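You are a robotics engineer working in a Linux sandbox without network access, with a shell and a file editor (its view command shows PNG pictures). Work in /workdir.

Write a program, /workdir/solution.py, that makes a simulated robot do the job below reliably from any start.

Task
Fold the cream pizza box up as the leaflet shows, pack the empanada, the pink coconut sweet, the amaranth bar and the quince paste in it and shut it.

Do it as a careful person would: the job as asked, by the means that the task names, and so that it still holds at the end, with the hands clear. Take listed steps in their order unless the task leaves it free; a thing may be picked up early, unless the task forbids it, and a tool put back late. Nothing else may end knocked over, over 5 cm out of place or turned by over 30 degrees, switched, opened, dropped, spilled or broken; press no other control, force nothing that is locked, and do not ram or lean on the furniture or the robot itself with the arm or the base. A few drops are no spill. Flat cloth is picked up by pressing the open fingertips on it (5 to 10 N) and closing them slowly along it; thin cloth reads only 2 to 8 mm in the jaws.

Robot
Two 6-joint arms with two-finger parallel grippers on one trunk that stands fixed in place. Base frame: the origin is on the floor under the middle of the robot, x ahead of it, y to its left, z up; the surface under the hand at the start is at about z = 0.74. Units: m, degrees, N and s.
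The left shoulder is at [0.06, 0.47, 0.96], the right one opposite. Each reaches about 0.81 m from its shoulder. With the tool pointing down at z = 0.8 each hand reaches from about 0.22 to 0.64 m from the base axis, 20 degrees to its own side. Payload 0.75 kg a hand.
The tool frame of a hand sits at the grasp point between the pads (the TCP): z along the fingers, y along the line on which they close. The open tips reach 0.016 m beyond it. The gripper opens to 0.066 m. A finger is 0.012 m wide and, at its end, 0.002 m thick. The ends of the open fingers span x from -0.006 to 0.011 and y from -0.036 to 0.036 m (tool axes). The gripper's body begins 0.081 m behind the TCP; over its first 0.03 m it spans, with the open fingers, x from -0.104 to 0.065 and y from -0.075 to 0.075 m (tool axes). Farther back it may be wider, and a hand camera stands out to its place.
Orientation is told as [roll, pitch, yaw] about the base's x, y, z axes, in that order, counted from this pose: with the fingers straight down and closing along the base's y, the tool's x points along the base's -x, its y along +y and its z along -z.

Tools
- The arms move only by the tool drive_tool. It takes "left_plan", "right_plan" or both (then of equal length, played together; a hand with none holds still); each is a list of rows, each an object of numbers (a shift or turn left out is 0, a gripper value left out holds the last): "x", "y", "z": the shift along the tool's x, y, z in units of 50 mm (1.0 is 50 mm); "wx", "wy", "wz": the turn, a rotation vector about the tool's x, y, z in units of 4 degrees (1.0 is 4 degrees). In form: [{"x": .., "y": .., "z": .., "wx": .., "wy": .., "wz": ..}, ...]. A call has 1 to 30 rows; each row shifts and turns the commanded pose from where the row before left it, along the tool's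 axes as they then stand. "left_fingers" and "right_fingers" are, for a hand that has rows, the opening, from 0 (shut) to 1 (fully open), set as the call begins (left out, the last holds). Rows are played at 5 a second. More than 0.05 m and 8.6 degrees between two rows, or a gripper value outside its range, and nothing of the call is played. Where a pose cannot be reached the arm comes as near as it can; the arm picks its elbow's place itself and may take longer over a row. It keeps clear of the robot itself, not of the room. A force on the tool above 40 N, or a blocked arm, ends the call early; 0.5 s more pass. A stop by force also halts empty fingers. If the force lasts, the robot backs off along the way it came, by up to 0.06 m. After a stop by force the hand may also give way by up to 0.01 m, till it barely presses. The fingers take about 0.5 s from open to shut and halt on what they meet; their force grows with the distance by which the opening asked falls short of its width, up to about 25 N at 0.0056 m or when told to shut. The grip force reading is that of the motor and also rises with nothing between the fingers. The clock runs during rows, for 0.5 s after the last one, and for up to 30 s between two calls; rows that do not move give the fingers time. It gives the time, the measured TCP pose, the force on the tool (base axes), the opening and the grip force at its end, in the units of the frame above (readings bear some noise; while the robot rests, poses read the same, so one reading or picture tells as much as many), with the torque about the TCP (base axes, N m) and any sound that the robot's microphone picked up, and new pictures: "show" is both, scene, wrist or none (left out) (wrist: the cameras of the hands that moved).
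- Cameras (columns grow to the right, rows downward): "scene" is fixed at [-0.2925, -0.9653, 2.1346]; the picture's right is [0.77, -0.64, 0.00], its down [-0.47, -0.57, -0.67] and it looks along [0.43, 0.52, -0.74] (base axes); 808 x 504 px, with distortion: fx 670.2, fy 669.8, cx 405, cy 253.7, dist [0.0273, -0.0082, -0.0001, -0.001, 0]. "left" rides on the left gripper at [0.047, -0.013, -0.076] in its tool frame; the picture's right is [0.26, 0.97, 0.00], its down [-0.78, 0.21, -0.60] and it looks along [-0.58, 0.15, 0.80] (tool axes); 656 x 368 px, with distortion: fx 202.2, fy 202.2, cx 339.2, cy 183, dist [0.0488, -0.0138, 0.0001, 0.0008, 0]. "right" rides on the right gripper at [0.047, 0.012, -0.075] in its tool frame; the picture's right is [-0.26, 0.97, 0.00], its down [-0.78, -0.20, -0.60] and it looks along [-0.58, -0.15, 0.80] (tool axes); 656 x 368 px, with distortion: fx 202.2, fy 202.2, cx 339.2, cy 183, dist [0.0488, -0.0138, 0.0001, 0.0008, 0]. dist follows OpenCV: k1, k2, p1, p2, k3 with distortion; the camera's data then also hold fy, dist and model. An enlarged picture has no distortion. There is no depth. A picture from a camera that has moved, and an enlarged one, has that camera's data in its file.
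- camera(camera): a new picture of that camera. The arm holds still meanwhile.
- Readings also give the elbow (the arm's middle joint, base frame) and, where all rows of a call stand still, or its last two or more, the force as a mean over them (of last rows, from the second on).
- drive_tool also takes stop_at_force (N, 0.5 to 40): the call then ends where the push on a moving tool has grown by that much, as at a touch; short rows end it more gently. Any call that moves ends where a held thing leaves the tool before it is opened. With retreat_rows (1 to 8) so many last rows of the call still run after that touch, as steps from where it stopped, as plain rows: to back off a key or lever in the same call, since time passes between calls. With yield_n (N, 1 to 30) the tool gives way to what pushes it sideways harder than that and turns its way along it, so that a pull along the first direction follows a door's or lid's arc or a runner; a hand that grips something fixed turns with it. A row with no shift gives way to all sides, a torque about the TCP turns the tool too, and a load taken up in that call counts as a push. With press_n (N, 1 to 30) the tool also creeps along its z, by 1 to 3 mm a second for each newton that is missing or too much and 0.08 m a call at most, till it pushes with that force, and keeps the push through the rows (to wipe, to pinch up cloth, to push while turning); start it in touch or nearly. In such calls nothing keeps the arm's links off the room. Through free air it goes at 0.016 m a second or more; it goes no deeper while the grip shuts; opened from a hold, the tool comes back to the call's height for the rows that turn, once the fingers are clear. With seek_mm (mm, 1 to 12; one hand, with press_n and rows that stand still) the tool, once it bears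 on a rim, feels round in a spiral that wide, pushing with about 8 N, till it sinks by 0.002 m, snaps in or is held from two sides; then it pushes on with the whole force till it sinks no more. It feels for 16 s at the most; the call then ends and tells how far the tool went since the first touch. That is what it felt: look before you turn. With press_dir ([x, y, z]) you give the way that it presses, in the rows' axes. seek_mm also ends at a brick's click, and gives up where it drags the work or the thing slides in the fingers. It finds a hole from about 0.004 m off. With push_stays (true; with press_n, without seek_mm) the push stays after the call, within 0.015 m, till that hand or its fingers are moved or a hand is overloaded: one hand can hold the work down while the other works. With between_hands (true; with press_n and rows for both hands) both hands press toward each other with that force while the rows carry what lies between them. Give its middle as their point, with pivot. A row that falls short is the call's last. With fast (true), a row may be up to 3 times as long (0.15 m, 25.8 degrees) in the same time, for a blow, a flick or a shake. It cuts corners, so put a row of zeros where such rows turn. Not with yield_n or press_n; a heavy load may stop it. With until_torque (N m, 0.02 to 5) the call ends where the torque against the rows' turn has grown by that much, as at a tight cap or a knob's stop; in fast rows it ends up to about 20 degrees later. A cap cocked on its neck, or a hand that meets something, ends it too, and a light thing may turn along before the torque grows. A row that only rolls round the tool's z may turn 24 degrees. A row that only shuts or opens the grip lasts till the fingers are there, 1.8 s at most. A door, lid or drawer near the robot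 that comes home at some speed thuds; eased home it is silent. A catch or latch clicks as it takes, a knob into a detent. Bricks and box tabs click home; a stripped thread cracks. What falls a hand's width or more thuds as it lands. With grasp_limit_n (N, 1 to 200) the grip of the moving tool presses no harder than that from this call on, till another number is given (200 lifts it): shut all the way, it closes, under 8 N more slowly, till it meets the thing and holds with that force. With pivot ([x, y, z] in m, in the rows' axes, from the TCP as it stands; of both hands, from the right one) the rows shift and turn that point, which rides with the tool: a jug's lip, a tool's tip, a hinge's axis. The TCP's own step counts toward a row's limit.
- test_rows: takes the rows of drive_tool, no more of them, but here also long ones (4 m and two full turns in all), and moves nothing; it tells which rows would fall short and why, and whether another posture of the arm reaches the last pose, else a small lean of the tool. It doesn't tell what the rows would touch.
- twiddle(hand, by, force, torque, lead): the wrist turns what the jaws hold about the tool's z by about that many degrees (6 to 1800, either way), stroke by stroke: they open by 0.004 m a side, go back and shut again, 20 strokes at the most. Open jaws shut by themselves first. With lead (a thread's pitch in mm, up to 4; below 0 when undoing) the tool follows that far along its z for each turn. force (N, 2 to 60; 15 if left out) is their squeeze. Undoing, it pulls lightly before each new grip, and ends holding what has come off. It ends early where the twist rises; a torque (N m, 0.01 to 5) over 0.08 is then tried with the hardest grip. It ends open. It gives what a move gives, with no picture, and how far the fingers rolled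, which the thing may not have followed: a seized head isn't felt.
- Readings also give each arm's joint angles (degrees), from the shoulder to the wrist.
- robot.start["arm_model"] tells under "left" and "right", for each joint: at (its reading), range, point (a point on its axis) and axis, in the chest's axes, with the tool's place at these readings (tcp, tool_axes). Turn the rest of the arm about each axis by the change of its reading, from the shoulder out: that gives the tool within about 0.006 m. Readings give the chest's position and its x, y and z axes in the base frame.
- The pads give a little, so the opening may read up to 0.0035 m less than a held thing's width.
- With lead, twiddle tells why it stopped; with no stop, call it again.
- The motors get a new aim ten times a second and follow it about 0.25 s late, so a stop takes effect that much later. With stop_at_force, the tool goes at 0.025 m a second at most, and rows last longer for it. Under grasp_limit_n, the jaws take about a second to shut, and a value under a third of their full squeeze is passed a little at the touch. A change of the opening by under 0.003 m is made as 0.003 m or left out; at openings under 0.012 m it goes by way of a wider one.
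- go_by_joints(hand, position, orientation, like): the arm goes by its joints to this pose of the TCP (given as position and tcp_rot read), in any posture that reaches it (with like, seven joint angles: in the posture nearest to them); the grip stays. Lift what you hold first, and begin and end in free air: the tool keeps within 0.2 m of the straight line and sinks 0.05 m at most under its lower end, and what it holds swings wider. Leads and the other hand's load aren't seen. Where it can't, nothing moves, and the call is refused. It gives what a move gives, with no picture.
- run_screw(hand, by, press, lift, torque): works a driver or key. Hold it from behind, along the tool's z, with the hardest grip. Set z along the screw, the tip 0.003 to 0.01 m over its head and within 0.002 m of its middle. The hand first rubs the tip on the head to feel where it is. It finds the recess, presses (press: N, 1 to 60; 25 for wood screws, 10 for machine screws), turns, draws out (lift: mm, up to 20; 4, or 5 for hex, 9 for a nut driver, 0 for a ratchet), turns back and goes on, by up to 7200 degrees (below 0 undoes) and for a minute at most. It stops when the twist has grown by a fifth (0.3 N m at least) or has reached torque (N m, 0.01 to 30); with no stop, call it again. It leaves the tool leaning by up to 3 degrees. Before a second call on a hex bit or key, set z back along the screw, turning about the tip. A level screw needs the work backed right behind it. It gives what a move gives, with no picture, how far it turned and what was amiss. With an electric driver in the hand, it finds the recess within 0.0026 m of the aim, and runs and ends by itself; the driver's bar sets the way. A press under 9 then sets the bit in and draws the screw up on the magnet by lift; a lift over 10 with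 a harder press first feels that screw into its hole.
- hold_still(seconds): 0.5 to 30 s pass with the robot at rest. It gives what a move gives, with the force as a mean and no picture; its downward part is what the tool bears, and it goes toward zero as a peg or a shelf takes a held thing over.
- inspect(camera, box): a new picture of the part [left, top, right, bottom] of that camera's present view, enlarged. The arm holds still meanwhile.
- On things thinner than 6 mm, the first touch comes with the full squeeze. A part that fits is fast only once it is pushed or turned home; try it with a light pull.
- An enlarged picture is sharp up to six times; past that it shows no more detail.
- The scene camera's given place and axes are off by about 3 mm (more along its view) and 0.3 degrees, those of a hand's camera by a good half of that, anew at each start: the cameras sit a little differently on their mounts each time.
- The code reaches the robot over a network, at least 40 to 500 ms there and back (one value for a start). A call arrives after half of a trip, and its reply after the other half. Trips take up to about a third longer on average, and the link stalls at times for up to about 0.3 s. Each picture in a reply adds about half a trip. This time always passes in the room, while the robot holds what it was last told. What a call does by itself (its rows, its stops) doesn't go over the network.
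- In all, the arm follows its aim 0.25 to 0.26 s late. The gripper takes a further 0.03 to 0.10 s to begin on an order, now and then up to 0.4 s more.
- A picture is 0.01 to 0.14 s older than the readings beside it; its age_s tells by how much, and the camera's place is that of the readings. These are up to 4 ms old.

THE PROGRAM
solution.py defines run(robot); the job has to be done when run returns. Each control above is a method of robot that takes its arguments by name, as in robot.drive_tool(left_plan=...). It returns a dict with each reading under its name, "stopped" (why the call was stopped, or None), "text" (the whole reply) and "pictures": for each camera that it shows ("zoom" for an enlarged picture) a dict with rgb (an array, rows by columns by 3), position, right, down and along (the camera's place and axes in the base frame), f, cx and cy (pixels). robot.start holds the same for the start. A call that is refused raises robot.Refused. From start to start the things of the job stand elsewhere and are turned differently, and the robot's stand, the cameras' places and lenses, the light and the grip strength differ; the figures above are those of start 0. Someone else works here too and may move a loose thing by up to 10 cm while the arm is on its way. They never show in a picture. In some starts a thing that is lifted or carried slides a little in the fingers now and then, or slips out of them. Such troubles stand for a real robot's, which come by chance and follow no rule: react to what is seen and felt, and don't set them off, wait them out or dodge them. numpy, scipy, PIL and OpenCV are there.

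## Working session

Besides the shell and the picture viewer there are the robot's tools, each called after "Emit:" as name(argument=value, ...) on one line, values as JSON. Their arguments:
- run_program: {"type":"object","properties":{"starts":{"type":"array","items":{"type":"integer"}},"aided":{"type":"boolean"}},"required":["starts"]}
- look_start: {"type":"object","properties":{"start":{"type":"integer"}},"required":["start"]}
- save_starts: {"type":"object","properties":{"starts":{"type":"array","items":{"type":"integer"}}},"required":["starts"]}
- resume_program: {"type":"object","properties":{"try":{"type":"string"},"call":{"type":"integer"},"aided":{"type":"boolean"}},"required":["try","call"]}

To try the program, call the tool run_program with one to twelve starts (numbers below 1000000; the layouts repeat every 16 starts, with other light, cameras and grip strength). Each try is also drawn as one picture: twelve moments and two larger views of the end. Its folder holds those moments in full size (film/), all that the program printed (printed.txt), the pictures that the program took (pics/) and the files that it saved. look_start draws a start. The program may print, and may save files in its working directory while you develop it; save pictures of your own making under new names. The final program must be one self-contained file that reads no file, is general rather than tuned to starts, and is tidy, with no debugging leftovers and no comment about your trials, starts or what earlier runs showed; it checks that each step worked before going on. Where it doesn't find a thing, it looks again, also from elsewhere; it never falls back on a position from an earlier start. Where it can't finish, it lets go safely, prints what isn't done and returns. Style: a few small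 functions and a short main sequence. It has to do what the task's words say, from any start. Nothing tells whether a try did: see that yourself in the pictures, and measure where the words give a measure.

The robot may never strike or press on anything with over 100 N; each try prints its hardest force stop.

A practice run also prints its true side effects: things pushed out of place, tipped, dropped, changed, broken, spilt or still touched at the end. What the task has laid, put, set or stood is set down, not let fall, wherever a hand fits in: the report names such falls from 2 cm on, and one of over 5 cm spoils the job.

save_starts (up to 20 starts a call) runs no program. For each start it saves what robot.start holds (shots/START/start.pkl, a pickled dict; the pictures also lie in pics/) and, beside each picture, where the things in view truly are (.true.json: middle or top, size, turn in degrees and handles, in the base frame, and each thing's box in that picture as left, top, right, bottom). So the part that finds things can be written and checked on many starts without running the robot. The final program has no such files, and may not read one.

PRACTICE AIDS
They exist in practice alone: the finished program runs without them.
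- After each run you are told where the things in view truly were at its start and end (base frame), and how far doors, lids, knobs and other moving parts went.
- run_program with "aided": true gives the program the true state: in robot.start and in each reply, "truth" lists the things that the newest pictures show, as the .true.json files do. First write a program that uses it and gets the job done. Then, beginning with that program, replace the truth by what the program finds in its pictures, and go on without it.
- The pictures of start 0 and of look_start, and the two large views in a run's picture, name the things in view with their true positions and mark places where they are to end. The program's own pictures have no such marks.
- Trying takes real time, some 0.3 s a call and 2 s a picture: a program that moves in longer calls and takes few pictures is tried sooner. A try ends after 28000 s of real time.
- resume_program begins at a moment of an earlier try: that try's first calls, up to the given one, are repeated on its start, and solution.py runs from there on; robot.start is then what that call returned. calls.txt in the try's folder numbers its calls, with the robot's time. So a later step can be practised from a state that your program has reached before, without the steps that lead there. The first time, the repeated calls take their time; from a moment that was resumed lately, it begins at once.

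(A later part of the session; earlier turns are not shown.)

Emit:
run_program(starts=[0,2,3,6,7,8,9,13], aided=true)

```text
start 0: the program ran to its end; ended at 1259 s after 682 calls; force stops 1, the hardest at 40 N; side effects: sweet box is still touched; picture: runs/061_start0/film.png
truly, at the start (base frame, m): cream pizza box middle [0.457, 0.025, 0.741], turned -22.0 degrees; empanada middle [0.49, -0.38, 0.759], turned -95.0 degrees; cream pizza box inside top [0.458, 0.026, 0.743], turned -22.0 degrees; pink coconut sweet middle [0.404, -0.38, 0.759], turned 175.0 degrees; amaranth bar middle [0.413, -0.277, 0.758], turned -99.0 degrees; quince paste middle [0.497, -0.278, 0.758], turned -91.0 degrees; cream pizza box left front ear middle [0.317, -0.039, 0.741], turned to -0.0 degrees (shut 90.0, open 0.0); cream pizza box left side middle [0.359, 0.065, 0.741], turned to 0.0 degrees (shut 90.0, open 0.0); cream pizza box front wall middle [0.415, -0.078, 0.741], turned to -0.0 degrees (shut 90.0, open 0.0); cream pizza box wall top middle [0.404, -0.104, 0.741], turned to -0.0 degrees (shut 90.0, open 0.0); cream pizza box inner wall middle [0.394, -0.129, 0.741], turned to 0.0 degrees (shut 90.0, open 0.0); cream pizza box left back ear middle [0.402, 0.167, 0.741], turned to 0.0 degrees (shut 90.0, open 0.0); sweets board middle [0.45, -0.329, 0.744], turned 175.0 degrees; cream pizza box right front ear middle [0.513, -0.12, 0.741], turned to -0.0 degrees (shut 90.0, open 0.0); cream pizza box back wall middle [0.5, 0.128, 0.741], turned to -0.0 degrees (shut 90.0, open 0.0); cream pizza box right side middle [0.556, -0.016, 0.741], turned to 0.0 degrees (shut 90.0, open 0.0)
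truly, at the end (base frame, m): cream pizza box middle [0.39, 0.05, 0.741], turned -2.0 degrees; empanada middle [0.49, -0.38, 0.759], turned -95.0 degrees; cream pizza box inside top [0.39, 0.052, 0.743], turned -2.0 degrees; pink coconut sweet middle [0.404, -0.38, 0.759], turned 175.0 degrees; amaranth bar middle [0.413, -0.277, 0.758], turned -99.0 degrees; quince paste middle [0.497, -0.278, 0.758], turned -91.0 degrees; cream pizza box back wall middle [0.394, 0.161, 0.741], turned to 0.0 degrees (shut 90.0, open 0.0); cream pizza box left back ear middle [0.332, 0.148, 0.769], turned to 62.0 degrees (shut 90.0, open 0.0); cream pizza box right back ear middle [0.455, 0.145, 0.769], turned to 59.7 degrees (shut 90.0, open 0.0); cream pizza box right side middle [0.475, 0.047, 0.766], turned to 81.4 degrees (shut 90.0, open 0.0); cream pizza box left side middle [0.305, 0.053, 0.766], turned to 81.4 degrees (shut 90.0, open 0.0); cream pizza box inner wall middle [0.384, -0.114, 0.752], turned to 24.8 degrees (shut 90.0, open 0.0); cream pizza box wall top middle [0.385, -0.089, 0.742], turned to 0.2 degrees (shut 90.0, open 0.0); cream pizza box left front ear middle [0.329, -0.041, 0.77], turned to 71.3 degrees (shut 90.0, open 0.0); cream pizza box right front ear middle [0.471, -0.065, 0.766], turned to 1.3 degrees (shut 90.0, open 0.0); cream pizza box front wall middle [0.386, -0.061, 0.741], turned to -0.0 degrees (shut 90.0, open 0.0)
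truly, parts that move: cream pizza box left front ear turns from 90 (shut) to 0 (open) degrees: -0 at the start, -19.5 to 135.8 on the way, 71.3 at the end; cream pizza box left side turns from 90 (shut) to 0 (open) degrees: 0 at the start, 0 to 139.8 on the way, 81.4 at the end; cream pizza box front wall turns from 90 (shut) to 0 (open) degrees: -0 at the start, -0.1 to 0.7 on the way, -0 at the end; cream pizza box wall top turns from 90 (shut) to 0 (open) degrees: -0 at the start, -0 to 15.1 on the way, 0.2 at the end; cream pizza box inner wall turns from 90 (shut) to 0 (open) degrees: 0 at the start, 0 to 55.9 on the way, 24.8 at the end; cream pizza box left back ear turns from 90 (shut) to 0 (open) degrees: 0 at the start, -10.9 to 134.3 on the way, 62 at the end; cream pizza box right front ear turns from 90 (shut) to 0 (open) degrees: -0 at the start, -15.3 to 1.5 on the way, 1.3 at the end; cream pizza box back wall turns from 90 (shut) to 0 (open) degrees: -0 at the start, -0 to 0.1 on the way, 0 at the end
fold_front_ears: the inner wall does not stay folded
fold_front_ears: the inner wall does not stay folded

start 2: the program ran to its end; ended at 1078 s after 652 calls; force stops 0; side effects: sweet box front is still touched; picture: runs/061_start2/film.png
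truly, at the start (base frame, m): cream pizza box middle [0.419, 0.199, 0.741], turned -2.0 degrees; empanada middle [0.506, -0.229, 0.759], turned 39.0 degrees; cream pizza box inside top [0.419, 0.2, 0.743], turned -2.0 degrees; pink coconut sweet middle [0.566, -0.292, 0.759], turned -51.0 degrees; amaranth bar middle [0.486, -0.357, 0.758], turned 35.0 degrees; quince paste middle [0.428, -0.296, 0.758], turned 43.0 degrees; cream pizza box left front ear middle [0.309, 0.09, 0.741], turned to -0.0 degrees (shut 90.0, open 0.0); cream pizza box wall top middle [0.414, 0.06, 0.741], turned to -0.0 degrees (shut 90.0, open 0.0); cream pizza box inner wall middle [0.413, 0.032, 0.741], turned to 0.0 degrees (shut 90.0, open 0.0); cream pizza box front wall middle [0.415, 0.088, 0.741], turned to -0.0 degrees (shut 90.0, open 0.0); sweets board middle [0.497, -0.294, 0.744], turned -51.0 degrees; cream pizza box left side middle [0.313, 0.203, 0.741], turned to 0.0 degrees (shut 90.0, open 0.0); cream pizza box right front ear middle [0.521, 0.083, 0.741], turned to -0.0 degrees (shut 90.0, open 0.0); cream pizza box right side middle [0.525, 0.195, 0.741], turned to 0.0 degrees (shut 90.0, open 0.0); cream pizza box left back ear middle [0.317, 0.313, 0.741], turned to 0.0 degrees (shut 90.0, open 0.0); cream pizza box back wall middle [0.423, 0.31, 0.741], turned to -0.0 degrees (shut 90.0, open 0.0)
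truly, at the end (base frame, m): cream pizza box middle [0.364, -0.025, 0.741], turned -13.0 degrees; empanada middle [0.506, -0.229, 0.759], turned 39.0 degrees; cream pizza box inside top [0.365, -0.023, 0.743], turned -13.0 degrees; pink coconut sweet middle [0.566, -0.292, 0.759], turned -51.0 degrees; amaranth bar middle [0.486, -0.357, 0.758], turned 35.0 degrees; quince paste middle [0.428, -0.296, 0.758], turned 43.0 degrees; cream pizza box right back ear middle [0.438, 0.049, 0.766], turned to 78.7 degrees (shut 90.0, open 0.0); cream pizza box back wall middle [0.39, 0.083, 0.741], turned to -0.0 degrees (shut 90.0, open 0.0); cream pizza box left back ear middle [0.331, 0.069, 0.766], turned to 89.0 degrees (shut 90.0, open 0.0); cream pizza box right side middle [0.443, -0.044, 0.766], turned to 90.9 degrees (shut 90.0, open 0.0); cream pizza box left side middle [0.285, -0.006, 0.766], turned to 89.4 degrees (shut 90.0, open 0.0); cream pizza box inner wall middle [0.346, -0.102, 0.768], turned to 103.0 degrees (shut 90.0, open 0.0); cream pizza box front wall middle [0.344, -0.109, 0.766], turned to 89.6 degrees (shut 90.0, open 0.0); cream pizza box wall top middle [0.345, -0.106, 0.791], turned to 75.9 degrees (shut 90.0, open 0.0); cream pizza box left front ear middle [0.294, -0.094, 0.766], turned to 89.6 degrees (shut 90.0, open 0.0); cream pizza box right lid wing middle [0.509, 0.167, 0.742], turned to 0.1 degrees (shut 90.0, open 0.0)
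truly, parts that move: cream pizza box left front ear turns from 90 (shut) to 0 (open) degrees: -0 at the start, -27.3 to 136.6 on the way, 89.6 at the end; cream pizza box wall top turns from 90 (shut) to 0 (open) degrees: -0 at the start, -0 to 79.7 on the way, 75.9 at the end; cream pizza box inner wall turns from 90 (shut) to 0 (open) degrees: 0 at the start, 0 to 148.8 on the way, 103 at the end; cream pizza box front wall turns from 90 (shut) to 0 (open) degrees: -0 at the start, -0.1 to 90.6 on the way, 89.6 at the end; cream pizza box left side turns from 90 (shut) to 0 (open) degrees: 0 at the start, 0 to 140.4 on the way, 89.4 at the end; cream pizza box right front ear turns from 90 (shut) to 0 (open) degrees: -0 at the start, -26 to 143.3 on the way, 89.6 at the end; cream pizza box right side turns from 90 (shut) to 0 (open) degrees: 0 at the start, 0 to 141.7 on the way, 90.9 at the end; cream pizza box left back ear turns from 90 (shut) to 0 (open) degrees: 0 at the start, -12.2 to 153.4 on the way, 89 at the end
fold_back_ears: the right back ear does not stay folded
fold_back_ears: the right back ear does not stay folded

start 3: the program ran to its end; ended at 1477 s after 970 calls; force stops 0; side effects: none; picture: runs/061_start3/film.png
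truly, at the start (base frame, m): cream pizza box middle [0.431, 0.072, 0.741], turned 29.0 degrees; empanada middle [0.427, -0.345, 0.759], turned -157.0 degrees; cream pizza box inside top [0.43, 0.074, 0.743], turned 29.0 degrees; pink coconut sweet middle [0.387, -0.268, 0.759], turned 113.0 degrees; amaranth bar middle [0.482, -0.228, 0.758], turned -161.0 degrees; quince paste middle [0.521, -0.303, 0.758], turned -153.0 degrees; cream pizza box left side middle [0.338, 0.021, 0.741], turned to 0.0 degrees (shut 90.0, open 0.0); cream pizza box left back ear middle [0.285, 0.118, 0.741], turned to 0.0 degrees (shut 90.0, open 0.0); cream pizza box back wall middle [0.377, 0.17, 0.741], turned to -0.0 degrees (shut 90.0, open 0.0); cream pizza box left front ear middle [0.393, -0.078, 0.741], turned to -0.0 degrees (shut 90.0, open 0.0); cream pizza box front wall middle [0.485, -0.025, 0.741], turned to -0.0 degrees (shut 90.0, open 0.0); cream pizza box wall top middle [0.498, -0.05, 0.741], turned to -0.0 degrees (shut 90.0, open 0.0); cream pizza box right side middle [0.524, 0.124, 0.741], turned to 0.0 degrees (shut 90.0, open 0.0); cream pizza box left lid wing middle [0.24, 0.219, 0.741], turned to 0.0 degrees (shut 90.0, open 0.0); cream pizza box right back ear middle [0.47, 0.22, 0.741], turned to 0.0 degrees (shut 90.0, open 0.0); sweets board middle [0.454, -0.285, 0.744], turned 113.0 degrees
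truly, at the end (base frame, m): cream pizza box middle [0.378, 0.012, 0.741], turned 9.0 degrees; empanada middle [0.427, -0.345, 0.759], turned -157.0 degrees; cream pizza box inside top [0.377, 0.014, 0.743], turned 9.0 degrees; pink coconut sweet middle [0.387, -0.268, 0.759], turned 113.0 degrees; amaranth bar middle [0.482, -0.228, 0.758], turned -161.0 degrees; quince paste middle [0.521, -0.303, 0.758], turned -153.0 degrees; cream pizza box right lid wing middle [0.439, 0.245, 0.742], turned to 0.1 degrees (shut 90.0, open 0.0); cream pizza box right back ear middle [0.42, 0.098, 0.767], turned to 99.0 degrees (shut 90.0, open 0.0); cream pizza box lid middle [0.344, 0.227, 0.741], turned to -0.0 degrees (shut 90.0, open 0.0); cream pizza box back wall middle [0.361, 0.122, 0.742], turned to 0.0 degrees (shut 90.0, open 0.0); cream pizza box left back ear middle [0.311, 0.083, 0.767], turned to 96.0 degrees (shut 90.0, open 0.0); cream pizza box lid flap middle [0.329, 0.327, 0.742], turned to 0.0 degrees (shut 90.0, open 0.0); cream pizza box left lid wing middle [0.249, 0.215, 0.742], turned to 0.1 degrees (shut 90.0, open 0.0); cream pizza box right side middle [0.459, 0.025, 0.766], turned to 88.8 degrees (shut 90.0, open 0.0); cream pizza box left side middle [0.296, -0.001, 0.766], turned to 88.5 degrees (shut 90.0, open 0.0); cream pizza box wall top middle [0.39, -0.071, 0.791], turned to 77.5 degrees (shut 90.0, open 0.0)
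truly, parts that move: cream pizza box left side turns from 90 (shut) to 0 (open) degrees: 0 at the start, 0 to 140.1 on the way, 88.5 at the end; cream pizza box left back ear turns from 90 (shut) to 0 (open) degrees: 0 at the start, -11.6 to 159.3 on the way, 96 at the end; cream pizza box back wall turns from 90 (shut) to 0 (open) degrees: -0 at the start, -0.1 to -0 on the way, 0 at the end; cream pizza box left front ear turns from 90 (shut) to 0 (open) degrees: -0 at the start, -20.7 to 135.5 on the way, 89.9 at the end; cream pizza box front wall turns from 90 (shut) to 0 (open) degrees: -0 at the start, -0.1 to 91.6 on the way, 89.6 at the end; cream pizza box wall top turns from 90 (shut) to 0 (open) degrees: -0 at the start, -0 to 79.5 on the way, 77.5 at the end; cream pizza box right side turns from 90 (shut) to 0 (open) degrees: 0 at the start, 0 to 139.7 on the way, 88.8 at the end; cream pizza box left lid wing turns from 90 (shut) to 0 (open) degrees: 0 at the start, 0 to 0.1 on the way, 0.1 at the end
fold_lid_panels: the box does not slide to its working place
fold_lid_panels: the box does not slide to its working place

start 6: the program ran to its end; ended at 1318 s after 648 calls; force stops 1, the hardest at 42 N; side effects: sweet box right front ear is still touched; picture: runs/061_start6/film.png
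truly, at the start (base frame, m): cream pizza box middle [0.402, 0.051, 0.741], turned 5.0 degrees; empanada middle [0.54, -0.337, 0.759], turned -75.0 degrees; cream pizza box inside top [0.402, 0.053, 0.743], turned 5.0 degrees; pink coconut sweet middle [0.458, -0.366, 0.759], turned -165.0 degrees; amaranth bar middle [0.431, -0.267, 0.758], turned -79.0 degrees; quince paste middle [0.51, -0.238, 0.758], turned -71.0 degrees; cream pizza box left side middle [0.296, 0.042, 0.741], turned to 0.0 degrees (shut 90.0, open 0.0); cream pizza box left front ear middle [0.306, -0.07, 0.741], turned to -0.0 degrees (shut 90.0, open 0.0); cream pizza box front wall middle [0.412, -0.06, 0.741], turned to -0.0 degrees (shut 90.0, open 0.0); cream pizza box wall top middle [0.414, -0.088, 0.741], turned to -0.0 degrees (shut 90.0, open 0.0); cream pizza box inner wall middle [0.417, -0.115, 0.741], turned to 0.0 degrees (shut 90.0, open 0.0); sweets board middle [0.484, -0.302, 0.744], turned -165.0 degrees; cream pizza box left back ear middle [0.287, 0.152, 0.741], turned to 0.0 degrees (shut 90.0, open 0.0); cream pizza box back wall middle [0.392, 0.162, 0.741], turned to -0.0 degrees (shut 90.0, open 0.0); cream pizza box right side middle [0.508, 0.06, 0.741], turned to 0.0 degrees (shut 90.0, open 0.0); cream pizza box right front ear middle [0.517, -0.052, 0.741], turned to -0.0 degrees (shut 90.0, open 0.0)
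truly, at the end (base frame, m): cream pizza box middle [0.377, 0.018, 0.741], turned 5.0 degrees; empanada middle [0.54, -0.337, 0.759], turned -75.0 degrees; cream pizza box inside top [0.377, 0.02, 0.743], turned 5.0 degrees; pink coconut sweet middle [0.458, -0.366, 0.759], turned -165.0 degrees; amaranth bar middle [0.431, -0.267, 0.758], turned -79.0 degrees; quince paste middle [0.51, -0.238, 0.758], turned -71.0 degrees; cream pizza box right front ear middle [0.44, -0.055, 0.77], turned to 98.7 degrees (shut 90.0, open 0.0); cream pizza box inner wall middle [0.388, -0.112, 0.782], turned to 85.9 degrees (shut 90.0, open 0.0); cream pizza box front wall middle [0.387, -0.091, 0.749], turned to 17.7 degrees (shut 90.0, open 0.0); cream pizza box wall top middle [0.389, -0.118, 0.758], turned to 7.2 degrees (shut 90.0, open 0.0); cream pizza box left side middle [0.283, 0.01, 0.763], turned to 59.0 degrees (shut 90.0, open 0.0); cream pizza box left back ear middle [0.296, 0.107, 0.775], turned to 64.4 degrees (shut 90.0, open 0.0); cream pizza box right side middle [0.462, 0.026, 0.766], turned to 82.4 degrees (shut 90.0, open 0.0); cream pizza box left front ear middle [0.315, -0.077, 0.777], turned to 78.0 degrees (shut 90.0, open 0.0); cream pizza box back wall middle [0.368, 0.129, 0.741], turned to -0.0 degrees (shut 90.0, open 0.0); cream pizza box right back ear middle [0.429, 0.118, 0.769], turned to 64.4 degrees (shut 90.0, open 0.0)
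truly, parts that move: cream pizza box left side turns from 90 (shut) to 0 (open) degrees: 0 at the start, 0 to 142 on the way, 59 at the end; cream pizza box left front ear turns from 90 (shut) to 0 (open) degrees: -0 at the start, -23.2 to 136.1 on the way, 78 at the end; cream pizza box front wall turns from 90 (shut) to 0 (open) degrees: -0 at the start, -0.1 to 90.5 on the way, 17.7 at the end; cream pizza box wall top turns from 90 (shut) to 0 (open) degrees: -0 at the start, -0 to 18.9 on the way, 7.2 at the end; cream pizza box inner wall turns from 90 (shut) to 0 (open) degrees: 0 at the start, 0 to 143.6 on the way, 85.9 at the end; cream pizza box left back ear turns from 90 (shut) to 0 (open) degrees: 0 at the start, -16.5 to 135.3 on the way, 64.4 at the end; cream pizza box back wall turns from 90 (shut) to 0 (open) degrees: -0 at the start, -0 to 0.1 on the way, -0 at the end; cream pizza box right side turns from 90 (shut) to 0 (open) degrees: 0 at the start, 0 to 140.2 on the way, 82.4 at the end
fold_front: the left hand met something
fold_front: the tabs of the inner wall are not in their slots

start 7: the program ran to its end; ended at 1018 s after 592 calls; force stops 2, the hardest at 41 N; side effects: none; picture: runs/061_start7/film.png
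truly, at the start (base frame, m): cream pizza box middle [0.465, 0.104, 0.741], turned 1.0 degrees; empanada middle [0.337, -0.304, 0.759], turned -177.0 degrees; cream pizza box inside top [0.465, 0.106, 0.743], turned 1.0 degrees; pink coconut sweet middle [0.326, -0.218, 0.759], turned 93.0 degrees; amaranth bar middle [0.429, -0.213, 0.758], turned 179.0 degrees; quince paste middle [0.44, -0.296, 0.758], turned -173.0 degrees; cream pizza box left front ear middle [0.362, -0.011, 0.741], turned to -0.0 degrees (shut 90.0, open 0.0); cream pizza box left side middle [0.359, 0.102, 0.741], turned to 0.0 degrees (shut 90.0, open 0.0); cream pizza box front wall middle [0.468, -0.007, 0.741], turned to -0.0 degrees (shut 90.0, open 0.0); cream pizza box wall top middle [0.469, -0.035, 0.741], turned to -0.0 degrees (shut 90.0, open 0.0); cream pizza box inner wall middle [0.469, -0.062, 0.741], turned to 0.0 degrees (shut 90.0, open 0.0); cream pizza box left back ear middle [0.356, 0.212, 0.741], turned to 0.0 degrees (shut 90.0, open 0.0); cream pizza box right front ear middle [0.574, -0.005, 0.741], turned to -0.0 degrees (shut 90.0, open 0.0); cream pizza box back wall middle [0.462, 0.216, 0.741], turned to -0.0 degrees (shut 90.0, open 0.0); cream pizza box right side middle [0.571, 0.107, 0.741], turned to 0.0 degrees (shut 90.0, open 0.0); sweets board middle [0.383, -0.257, 0.744], turned 93.0 degrees
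truly, at the end (base frame, m): cream pizza box middle [0.379, 0.02, 0.742], turned 2.0 degrees; empanada middle [0.337, -0.304, 0.759], turned -177.0 degrees; cream pizza box inside top [0.379, 0.022, 0.743], turned 2.0 degrees; pink coconut sweet middle [0.326, -0.218, 0.759], turned 93.0 degrees; amaranth bar middle [0.429, -0.213, 0.758], turned 179.0 degrees; quince paste middle [0.44, -0.296, 0.758], turned -173.0 degrees; cream pizza box right front ear middle [0.441, -0.067, 0.771], turned to 76.2 degrees (shut 90.0, open 0.0); cream pizza box left side middle [0.28, 0.016, 0.759], turned to 45.3 degrees (shut 90.0, open 0.0); cream pizza box left back ear middle [0.294, 0.112, 0.776], turned to 64.3 degrees (shut 90.0, open 0.0); cream pizza box inner wall middle [0.384, -0.105, 0.79], turned to 85.4 degrees (shut 90.0, open 0.0); cream pizza box right side middle [0.465, 0.024, 0.766], turned to 78.0 degrees (shut 90.0, open 0.0); cream pizza box front wall middle [0.384, -0.088, 0.753], turned to 28.3 degrees (shut 90.0, open 0.0); cream pizza box wall top middle [0.385, -0.113, 0.766], turned to 0.4 degrees (shut 90.0, open 0.0); cream pizza box left front ear middle [0.304, -0.074, 0.779], turned to 75.7 degrees (shut 90.0, open 0.0); cream pizza box back wall middle [0.374, 0.131, 0.741], turned to -0.0 degrees (shut 90.0, open 0.0); cream pizza box right back ear middle [0.437, 0.118, 0.771], turned to 63.2 degrees (shut 90.0, open 0.0)
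truly, parts that move: cream pizza box left front ear turns from 90 (shut) to 0 (open) degrees: -0 at the start, -28.8 to 137.9 on the way, 75.7 at the end; cream pizza box left side turns from 90 (shut) to 0 (open) degrees: 0 at the start, 0 to 140.3 on the way, 45.3 at the end; cream pizza box front wall turns from 90 (shut) to 0 (open) degrees: -0 at the start, -0.1 to 88.1 on the way, 28.3 at the end; cream pizza box wall top turns from 90 (shut) to 0 (open) degrees: -0 at the start, -1.1 to 14.9 on the way, 0.4 at the end; cream pizza box inner wall turns from 90 (shut) to 0 (open) degrees: 0 at the start, 0 to 151 on the way, 85.4 at the end; cream pizza box left back ear turns from 90 (shut) to 0 (open) degrees: 0 at the start, -12 to 133 on the way, 64.3 at the end; cream pizza box right front ear turns from 90 (shut) to 0 (open) degrees: -0 at the start, -25.5 to 137.9 on the way, 76.2 at the end; cream pizza box back wall turns from 90 (shut) to 0 (open) degrees: -0 at the start, -1.2 to 0.7 on the way, -0 at the end
fold_front: the left hand met something
fold_front: the left hand met something

start 8: the program ran to its end; ended at 1030 s after 647 calls; force stops 2, the hardest at 50 N; side effects: none; picture: runs/061_start8/film.png
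truly, at the start (base frame, m): cream pizza box middle [0.471, 0.051, 0.741], turned 9.0 degrees; empanada middle [0.388, -0.271, 0.759], turned 93.0 degrees; cream pizza box inside top [0.471, 0.053, 0.743], turned 9.0 degrees; pink coconut sweet middle [0.474, -0.259, 0.759], turned 3.0 degrees; amaranth bar middle [0.48, -0.362, 0.758], turned 89.0 degrees; quince paste middle [0.396, -0.374, 0.758], turned 97.0 degrees; cream pizza box left side middle [0.366, 0.034, 0.741], turned to -0.0 degrees (shut 90.0, open 0.0); cream pizza box left back ear middle [0.349, 0.144, 0.741], turned to 0.0 degrees (shut 90.0, open 0.0); cream pizza box left front ear middle [0.384, -0.077, 0.741], turned to -0.0 degrees (shut 90.0, open 0.0); cream pizza box back wall middle [0.453, 0.161, 0.741], turned to -0.0 degrees (shut 90.0, open 0.0); cream pizza box front wall middle [0.488, -0.059, 0.741], turned to -0.0 degrees (shut 90.0, open 0.0); cream pizza box left lid wing middle [0.341, 0.254, 0.741], turned to 0.0 degrees (shut 90.0, open 0.0); sweets board middle [0.435, -0.316, 0.744], turned 3.0 degrees; cream pizza box wall top middle [0.493, -0.086, 0.741], turned to -0.0 degrees (shut 90.0, open 0.0); cream pizza box inner wall middle [0.497, -0.114, 0.741], turned to 0.0 degrees (shut 90.0, open 0.0); cream pizza box right side middle [0.576, 0.068, 0.741], turned to -0.0 degrees (shut 90.0, open 0.0)
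truly, at the end (base frame, m): cream pizza box middle [0.395, -0.033, 0.742], turned 3.0 degrees; empanada middle [0.388, -0.271, 0.759], turned 93.0 degrees; cream pizza box inside top [0.395, -0.032, 0.743], turned 3.0 degrees; pink coconut sweet middle [0.474, -0.259, 0.759], turned 3.0 degrees; amaranth bar middle [0.48, -0.362, 0.758], turned 89.0 degrees; quince paste middle [0.396, -0.374, 0.758], turned 97.0 degrees; cream pizza box lid middle [0.384, 0.184, 0.741], turned to 0.0 degrees (shut 90.0, open 0.0); cream pizza box lid flap middle [0.378, 0.284, 0.746], turned to 12.4 degrees (shut 90.0, open 0.0); cream pizza box right lid wing middle [0.478, 0.192, 0.75], turned to 25.0 degrees (shut 90.0, open 0.0); cream pizza box left lid wing middle [0.288, 0.182, 0.742], turned to 0.2 degrees (shut 90.0, open 0.0); cream pizza box back wall middle [0.389, 0.078, 0.742], turned to -0.0 degrees (shut 90.0, open 0.0); cream pizza box left back ear middle [0.336, 0.05, 0.767], turned to 83.0 degrees (shut 90.0, open 0.0); cream pizza box right back ear middle [0.445, 0.053, 0.767], turned to 89.7 degrees (shut 90.0, open 0.0); cream pizza box wall top middle [0.4, -0.117, 0.791], turned to 78.8 degrees (shut 90.0, open 0.0); cream pizza box left front ear middle [0.347, -0.119, 0.767], turned to 89.6 degrees (shut 90.0, open 0.0); cream pizza box left side middle [0.313, -0.038, 0.766], turned to 88.9 degrees (shut 90.0, open 0.0)
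truly, parts that move: cream pizza box left side turns from 90 (shut) to 0 (open) degrees: -0 at the start, -0 to 140.3 on the way, 88.9 at the end; cream pizza box left back ear turns from 90 (shut) to 0 (open) degrees: 0 at the start, -11.9 to 140.9 on the way, 83 at the end; cream pizza box left front ear turns from 90 (shut) to 0 (open) degrees: -0 at the start, -20.7 to 134.1 on the way, 89.6 at the end; cream pizza box back wall turns from 90 (shut) to 0 (open) degrees: -0 at the start, -0.1 to 0.1 on the way, -0 at the end; cream pizza box front wall turns from 90 (shut) to 0 (open) degrees: -0 at the start, -0.1 to 91.5 on the way, 89.5 at the end; cream pizza box left lid wing turns from 90 (shut) to 0 (open) degrees: 0 at the start, 0 to 0.8 on the way, 0.2 at the end; cream pizza box wall top turns from 90 (shut) to 0 (open) degrees: -0 at the start, -0 to 81.1 on the way, 78.8 at the end; cream pizza box inner wall turns from 90 (shut) to 0 (open) degrees: 0 at the start, 0 to 147.3 on the way, 100.2 at the end
fold_front: the right hand met something
fold_lid_panels: the left hand met something

start 9: the program ran to its end; ended at 1470 s after 852 calls; force stops 0; side effects: none; picture: runs/061_start9/film.png
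truly, at the start (base frame, m): cream pizza box middle [0.399, 0.026, 0.741], turned -8.0 degrees; empanada middle [0.413, -0.248, 0.759], turned 102.0 degrees; cream pizza box inside top [0.399, 0.028, 0.743], turned -8.0 degrees; pink coconut sweet middle [0.496, -0.224, 0.759], turned 12.0 degrees; amaranth bar middle [0.517, -0.325, 0.758], turned 98.0 degrees; quince paste middle [0.436, -0.348, 0.758], turned 106.0 degrees; sweets board middle [0.466, -0.286, 0.744], turned 12.0 degrees; cream pizza box inner wall middle [0.375, -0.139, 0.741], turned to 0.0 degrees (shut 90.0, open 0.0); cream pizza box wall top middle [0.379, -0.112, 0.741], turned to -0.0 degrees (shut 90.0, open 0.0); cream pizza box left side middle [0.294, 0.042, 0.741], turned to 0.0 degrees (shut 90.0, open 0.0); cream pizza box right front ear middle [0.487, -0.101, 0.741], turned to -0.0 degrees (shut 90.0, open 0.0); cream pizza box front wall middle [0.383, -0.084, 0.741], turned to -0.0 degrees (shut 90.0, open 0.0); cream pizza box left front ear middle [0.278, -0.07, 0.741], turned to -0.0 degrees (shut 90.0, open 0.0); cream pizza box left back ear middle [0.31, 0.151, 0.741], turned to 0.0 degrees (shut 90.0, open 0.0); cream pizza box back wall middle [0.415, 0.136, 0.741], turned to -0.0 degrees (shut 90.0, open 0.0); cream pizza box right side middle [0.504, 0.011, 0.741], turned to 0.0 degrees (shut 90.0, open 0.0)
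truly, at the end (base frame, m): cream pizza box middle [0.394, -0.052, 0.741], turned 1.0 degrees; cream pizza box inside top [0.394, -0.051, 0.743], turned 1.0 degrees; cream pizza box wall top middle [0.396, -0.136, 0.791], turned to 78.7 degrees (shut 90.0, open 0.0); cream pizza box back wall middle [0.392, 0.035, 0.766], turned to 87.5 degrees (shut 90.0, open 0.0); cream pizza box left back ear middle [0.338, 0.03, 0.766], turned to 89.4 degrees (shut 90.0, open 0.0); cream pizza box lid middle [0.394, -0.045, 0.79], turned to 93.0 degrees (shut 90.0, open 0.0); cream pizza box lid flap middle [0.395, -0.128, 0.769], turned to 86.7 degrees (shut 90.0, open 0.0); cream pizza box inner wall middle [0.396, -0.132, 0.768], turned to 100.3 degrees (shut 90.0, open 0.0); cream pizza box front wall middle [0.396, -0.139, 0.766], turned to 89.5 degrees (shut 90.0, open 0.0); cream pizza box left front ear middle [0.343, -0.137, 0.766], turned to 89.6 degrees (shut 90.0, open 0.0); cream pizza box left lid wing middle [0.319, -0.05, 0.771], turned to 95.2 degrees (shut 90.0, open 0.0); cream pizza box right lid wing middle [0.469, -0.047, 0.771], turned to 96.0 degrees (shut 90.0, open 0.0); cream pizza box left side middle [0.312, -0.054, 0.766], turned to 89.3 degrees (shut 90.0, open 0.0); cream pizza box right side middle [0.475, -0.051, 0.766], turned to 90.3 degrees (shut 90.0, open 0.0); sweets board middle [0.466, -0.286, 0.744], turned 12.0 degrees; pizza box leaflet middle [0.75, 0.076, 0.873], turned -89.0 degrees
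truly, parts that move: cream pizza box inner wall turns from 90 (shut) to 0 (open) degrees: 0 at the start, 0 to 145.8 on the way, 100.3 at the end; cream pizza box wall top turns from 90 (shut) to 0 (open) degrees: -0 at the start, -0 to 80.7 on the way, 78.7 at the end; cream pizza box left side turns from 90 (shut) to 0 (open) degrees: 0 at the start, 0 to 140.8 on the way, 89.3 at the end; cream pizza box right front ear turns from 90 (shut) to 0 (open) degrees: -0 at the start, -17.8 to 137.7 on the way, 89.6 at the end; cream pizza box front wall turns from 90 (shut) to 0 (open) degrees: -0 at the start, -0.1 to 90.6 on the way, 89.5 at the end; cream pizza box left front ear turns from 90 (shut) to 0 (open) degrees: -0 at the start, -16.9 to 137.5 on the way, 89.6 at the end; cream pizza box left back ear turns from 90 (shut) to 0 (open) degrees: 0 at the start, -13 to 151.9 on the way, 89.4 at the end; cream pizza box back wall turns from 90 (shut) to 0 (open) degrees: -0 at the start, -0.1 to 90.5 on the way, 87.5 at the end
fold_sides: the left hand cannot reach there

start 13: the program ran to its end; ended at 492 s after 249 calls; force stops 0; side effects: none; picture: runs/061_start13/film.png
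truly, at the start (base frame, m): cream pizza box middle [0.435, 0.091, 0.741], turned 31.0 degrees; empanada middle [0.476, -0.284, 0.759], turned 117.0 degrees; cream pizza box inside top [0.434, 0.093, 0.743], turned 31.0 degrees; pink coconut sweet middle [0.549, -0.238, 0.759], turned 27.0 degrees; amaranth bar middle [0.597, -0.33, 0.758], turned 113.0 degrees; quince paste middle [0.525, -0.374, 0.758], turned 121.0 degrees; cream pizza box left side middle [0.344, 0.037, 0.741], turned to 0.0 degrees (shut 90.0, open 0.0); cream pizza box left back ear middle [0.287, 0.132, 0.741], turned to 0.0 degrees (shut 90.0, open 0.0); cream pizza box left front ear middle [0.402, -0.06, 0.741], turned to -0.0 degrees (shut 90.0, open 0.0); cream pizza box back wall middle [0.378, 0.187, 0.741], turned to -0.0 degrees (shut 90.0, open 0.0); cream pizza box left lid wing middle [0.24, 0.232, 0.741], turned to 0.0 degrees (shut 90.0, open 0.0); sweets board middle [0.537, -0.306, 0.744], turned 27.0 degrees; cream pizza box front wall middle [0.492, -0.004, 0.741], turned to -0.0 degrees (shut 90.0, open 0.0); cream pizza box wall top middle [0.506, -0.028, 0.741], turned to -0.0 degrees (shut 90.0, open 0.0); cream pizza box lid middle [0.324, 0.278, 0.741], turned to -0.0 degrees (shut 90.0, open 0.0); cream pizza box inner wall middle [0.52, -0.052, 0.741], turned to 0.0 degrees (shut 90.0, open 0.0)
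truly, at the end (base frame, m): cream pizza box middle [0.396, 0.118, 0.742], turned 2.0 degrees; empanada middle [0.476, -0.284, 0.759], turned 117.0 degrees; cream pizza box inside top [0.396, 0.12, 0.743], turned 2.0 degrees; pink coconut sweet middle [0.549, -0.238, 0.759], turned 27.0 degrees; amaranth bar middle [0.597, -0.33, 0.758], turned 113.0 degrees; quince paste middle [0.525, -0.374, 0.758], turned 121.0 degrees; cream pizza box inner wall middle [0.402, -0.048, 0.742], turned to 0.0 degrees (shut 90.0, open 0.0); cream pizza box wall top middle [0.401, -0.021, 0.742], turned to 0.0 degrees (shut 90.0, open 0.0); cream pizza box front wall middle [0.4, 0.007, 0.742], turned to 0.0 degrees (shut 90.0, open 0.0); cream pizza box right front ear middle [0.506, 0.01, 0.742], turned to 0.0 degrees (shut 90.0, open 0.0); cream pizza box left front ear middle [0.294, 0.002, 0.742], turned to 0.0 degrees (shut 90.0, open 0.0); cream pizza box right side middle [0.502, 0.122, 0.742], turned to 0.1 degrees (shut 90.0, open 0.0); cream pizza box left side middle [0.29, 0.115, 0.742], turned to 0.1 degrees (shut 90.0, open 0.0); cream pizza box left lid wing middle [0.292, 0.335, 0.742], turned to 0.1 degrees (shut 90.0, open 0.0); cream pizza box left back ear middle [0.286, 0.225, 0.742], turned to 0.0 degrees (shut 90.0, open 0.0); cream pizza box lid middle [0.388, 0.336, 0.741], turned to 0.0 degrees (shut 90.0, open 0.0)
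truly, parts that move: cream pizza box left side turns from 90 (shut) to 0 (open) degrees: 0 at the start, 0 to 0.1 on the way, 0.1 at the end; cream pizza box left back ear turns from 90 (shut) to 0 (open) degrees: 0 at the start, 0 to 0 on the way, 0 at the end; cream pizza box left front ear turns from 90 (shut) to 0 (open) degrees: -0 at the start, -0 to -0 on the way, 0 at the end; cream pizza box back wall turns from 90 (shut) to 0 (open) degrees: -0 at the start, -0 to -0 on the way, -0 at the end; cream pizza box left lid wing turns from 90 (shut) to 0 (open) degrees: 0 at the start, 0 to 0.1 on the way, 0.1 at the end; cream pizza box front wall turns from 90 (shut) to 0 (open) degrees: -0 at the start, -0 to -0 on the way, 0 at the end; cream pizza box wall top turns from 90 (shut) to 0 (open) degrees: -0 at the start, -0 to -0 on the way, 0 at the end; cream pizza box lid turns from 90 (shut) to 0 (open) degrees: -0 at the start, -0 to -0 on the way, 0 at the end
calibrate_right: the pictures of the right camera do not agree
calibrate_right: the pictures of the right camera do not agree
```

```bash
cd /workdir; for s in 0 2 13; do echo "=== $s"; cut -c1-150 runs/061_start$s/log.txt; done
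```

```text
=== 0
cal left [-0.2 -0.4 -0.4  2.6  1.9  0.5] [-0.2  0.  -0.2 -0.1 -0.1 -0. ] [-7.  -8.  -0.6]
3 bring  moved [-22 -10 -15]
5 bring  moved [-19   0  -5]
7 bring  moved [ 3 -1 -9]
9 bring  moved [-17   0  -5]
cal left [-0.3 -0.3 -0.4  2.7  1.9  0.5] [-0.5  0.1  0.5 -0.  -0.  -0. ] [-7.3 -4.3 -0.5]
MARK calibrate_left 162.4 [389. 132.] -5  01:43
12 bring  moved [ 2  1 -4]
14 bring  moved [-9 -1 -2]
cal right [-0.2  0.5 -0.7 -0.6  0.6 -1.1] [ 0.1  0.5 -1.6  0.2  0.  -0. ] [-8.2 -3.7 -0.5]
MARK calibrate_right 266.3 [407. 127.] -2  03:09
20 crimp:SR SR5
22 crimp:SR SR22 moved [-15  -1   1]
26 crimp:SL SL13
29 sweep:SL SL109 | OFF [0 1 0] BL-8
30 sweep:SL SL136 FL-15 BL-3
31 sweep:SL FL-17 BL-6
32 sweep:SL SL83 FL-8 BL0
34 sweep:SR SR98 moved [-8  3  3] | OFF [ 0 -1  0] FR-7 BR-7
35 sweep:SR SR133 FR-10
36 sweep:SR SR135 FR-13
37 sweep:SR BR-4
39 sweep:SR SR83 FR-4 BR-1 | OFF [0 0 0] FR-10
40 turn_ear:left  | OFF [0 1 0] FR-10
41 turn_ear:left SL78 BL77 | OFF [0 0 0] FR-10
42 turn_ear:righ  | OFF [0 0 0] FR-10
43 turn_ear:righ SR77 BR75 | OFF [-1  0  0] FR-10
MARK fold_sides 512.5 [386. 124.] 2 SL78 FL-8 BL77 SR77 FR-4 BR75 07:36
45 bring  moved [9 9 3]
49 crimp:IW BL62 BR63
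50 crimp:IW IW14
  STOP wait stopped (right hand): the force on the tool passed its limit at 40 N (
52 crimp:IW IW27
54 turn_ear:left SL82 FL72 moved [-2 20  0]
57 turn_ear:righ SR82 FR2 moved [-27  15  -8] | OFF [-1 -1  1] FR+81
58 nudge:righ  | OFF [0 1 1] FR+81
59 hold  | OFF [0 1 0] FR+82
60 curl_front  | OFF [ 0 -1  0] FR+83
61 curl_front  | OFF [0 1 0] IW-6 FR+83
62 curl_front  | OFF [-1  0  0] FR+82
63 curl_front  | OFF [-2  1  0] FW+9 IW-9 FR+78
64 curl_front  | OFF [-2  0  0] FW+6 IW-10 FR+78
65 curl_front  | OFF [-3  0  0] FW+7 FR+76
MISHAP the inner wall does not stay folded bend:1269<fold_front_ears:1312 IW27 SL82 FL72 BL62 SR82 BR63
66 find:IW  | OFF [0 1 0] FR+76
67 bring  | OFF [0 0 0] FR+75
68 bring  moved [-2  6 -5] | OFF [0 0 0] FR+76
71 bring  | OFF [ 0 -1  0] FR+77
72 bring  | OFF [-1 -1  0] FR+77
73 hold  | OFF [-1 -1  0] FR+77
75 nudge:righ  | OFF [3 2 0] FR+77
76 hold  | OFF [3 2 0] FR+78
77 curl_front  | OFF [1 1 0] FR+81
78 curl_front  | OFF [0 0 0] FR+84
79 curl_front  | OFF [0 0 0] FR+84
80 curl_front  | OFF [-1  0  0] FR+76
81 curl_front  | OFF [ 0 -1  0] FR+76
82 curl_front  | OFF [-1 -1  0] FR+75
MISHAP the inner wall does not stay folded bend:1269<fold_front_ears:1312 IW26 SL82 FL71 BL62 SR82 BR63
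83 find:IW BR60
84 hold  | OFF [ 0 -1  0] FR+75
85 nudge:left  | OFF [0 0 0] BR+6
86 nudge:righ  | OFF [0 1 1] FR+75 BR+6
87 hold  | OFF [1 2 0] FR+76 BR+6
88 curl_front  | OFF [0 1 0] FR+80 BR+6
89 curl_front  | OFF [0 3 0] IW-8 FR+82
90 curl_front  | OFF [-1  2  0] IW-7 FR+81
91 curl_front  | OFF [-1  2  0] IW-6 FR+82
92 curl_front  | OFF [-1  1  0] IW-6 FR+82
93 curl_front  | OFF [0 0 0] FR+81
MISHAP the inner wall does not stay folded bend:1269<fold_front_ears:1312 IW25 SL81 FL71 BL62 SR81 BR60
FAILED fold_front_ears
=== 2
cal left [-0.8  0.1 -0.1  5.2  1.1  2. ] [1.  0.3 0.9 0.1 0.1 0.1] [-6.1 -7.5 -0.9]
cal left [-0.7  0.1 -0.2  5.3  1.1  2.1] [1.  0.4 0.4 0.1 0.2 0.1] [-7.6 -8.  -1.2]
MARK calibrate_left 116.1 [408. 131.] 0  00:41
cal right [-1.8  0.1 -0.3  2.7  1.5 -0.4] [-0.3 -0.3 -3.3 -0.3 -0.1 -0.1] [-7.5 -8.  -1.2]
MARK calibrate_right 165.8 [408. 131.] 0  01:21
8 crimp:SR SR13
10 crimp:SL SL12
13 sweep:SL SL117 | OFF [0 1 0] BL-7
14 sweep:SL SL132 FL-17 | OFF [0 2 0] BL-6
15 sweep:SL SL137 FL-25 BL-5
17 sweep:SL SL84 FL-13 BL0
19 sweep:SR SR100 | OFF [1 0 0] FR-6 BR-8
20 sweep:SR SR130 FR-5
21 sweep:SR FR-9
22 sweep:SR SR136 FR-17 BR-3
23 sweep:SR BR-6
24 sweep:SR SR84 FR-12 BR-1
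26 turn_ear:left SL80 BL74
28 turn_ear:righ SR76 BR79 | OFF [1 0 0] SR+9
MARK fold_sides 373.5 [405. 130.] 1 SL80 FL-13 BL74 SR76 FR-12 BR79 05:26
32 crimp:IW BL65 BR60 | OFF [0 1 0] BR+7
33 crimp:IW IW16 | OFF [0 1 0] BR+6
34 crimp:IW  | OFF [0 1 0] BR+6
35 crimp:IW WT3 IW33 | OFF [0 2 0] BR+6
37 turn_ear:left SL76 FL78
39 turn_ear:righ SL84
40 turn_ear:righ SR80 FR82
42 hold SR85 BR63
44 curl_front FW6 IW81
MARK fold_front_ears 571.5 [391.  55.] 0 FW6 IW81 SL84 FL78 BL63 SR85 FR82 BR63 09:14
49 press_front FW91 WT59 IW121 SL88 FL90 SR88 FR90
  TEXT 667.6 heard: click, click
MARK fold_front 674.2 [399.  33.] -1 FW90 WT78 IW101 SL89 FL90 BL63 SR89 FR90 BR63 11:19
  STOP pinch_ear:left stopped in row 2 (left hand): the held thing left the tool; the comman
52 pinch_ear:left BL90 moved [-4 -7  0]
54 pinch_ear:righ BR79 moved [ -7 -26  -4]
56 pinch_ear:righ  moved [ -8 -21  -5]
58 pinch_ear:righ  moved [ 4  1 -3]
MISHAP the right back ear does not stay folded bend:1269<fold_back_ears:1333 FW90 WT77 IW102 SL89 FL90 BL90 SR89 FR90 BR79
61 bring  moved [-19  -1  -5]
63 bring  moved [ 2  3 -4]
66 pinch_ear:righ  moved [ -6 -25  -4]
68 pinch_ear:righ  moved [ -8 -26  -5]
70 pinch_ear:righ  moved [ 0 -3 -3]
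MISHAP the right back ear does not stay folded bend:1269<fold_back_ears:1333 FW90 WT77 IW102 SL89 FL90 BL89 SR90 FR90 BR79
73 bring  moved [-22   0  -6]
75 bring  moved [ 3  2 -6]
77 bring  moved [-13   0  -3]
80 pinch_ear:righ  moved [ -6 -27  -4]
82 pinch_ear:righ  moved [ -7 -28  -5]
84 pinch_ear:righ SR91 moved [ 1  1 -3]
MISHAP the right back ear does not stay folded bend:1269<fold_back_ears:1333 FW90 WT76 IW103 SL89 FL90 BL89 SR91 FR90 BR79
FAILED fold_back_ears
=== 13
cal left [ 0.4  0.2  0.3 -3.6 -0.7  0.3] [ 0.1 -0.4 -3.9  0.2 -0.1 -0.1] [8.7 4.6 0.9]
3 bring  moved [56  6 13]
5 bring  moved [-7 -4 18]
7 bring  moved [47  3 11] | OFF [-4  0 -1]
9 bring  moved [-4 -3  9]
11 bring  moved [25  1  6]
cal left [ 0.4 -0.   0.3 -3.6 -0.7  0.3] [ 0.1 -0.7 -3.8  0.1 -0.1 -0.1] [5.6 8.1 0.7]
MARK calibrate_left 220.1 [421. 117.] 5  02:34
14 bring  moved [-4 -4  4]
16 bring  moved [13  0  3]
cal right [-0.3 -0.1 -0.1  2.9 -1.8  4.7] [-0.1 -3.5 -1.2 -0.  -0.   0. ] [5.2 8.4 0.6]
MISHAP the pictures of the right camera do not agree calibrate:644<calibrate_right:1282 
cal right [-0.3  0.  -0.1  3.  -1.8  4.7] [-0.1 -3.5 -1.3 -0.  -0.  -0. ] [5.5 8.2 0.6]
MISHAP the pictures of the right camera do not agree calibrate:644<calibrate_right:1282 
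cal right [-0.2  0.1 -0.1  3.  -1.8  4.8] [-0.1 -3.6 -1.2 -0.  -0.  -0. ] [5.2 8.4 0.6]
MISHAP the pictures of the right camera do not agree calibrate:644<calibrate_right:1282 
FAILED calibrate_right
```

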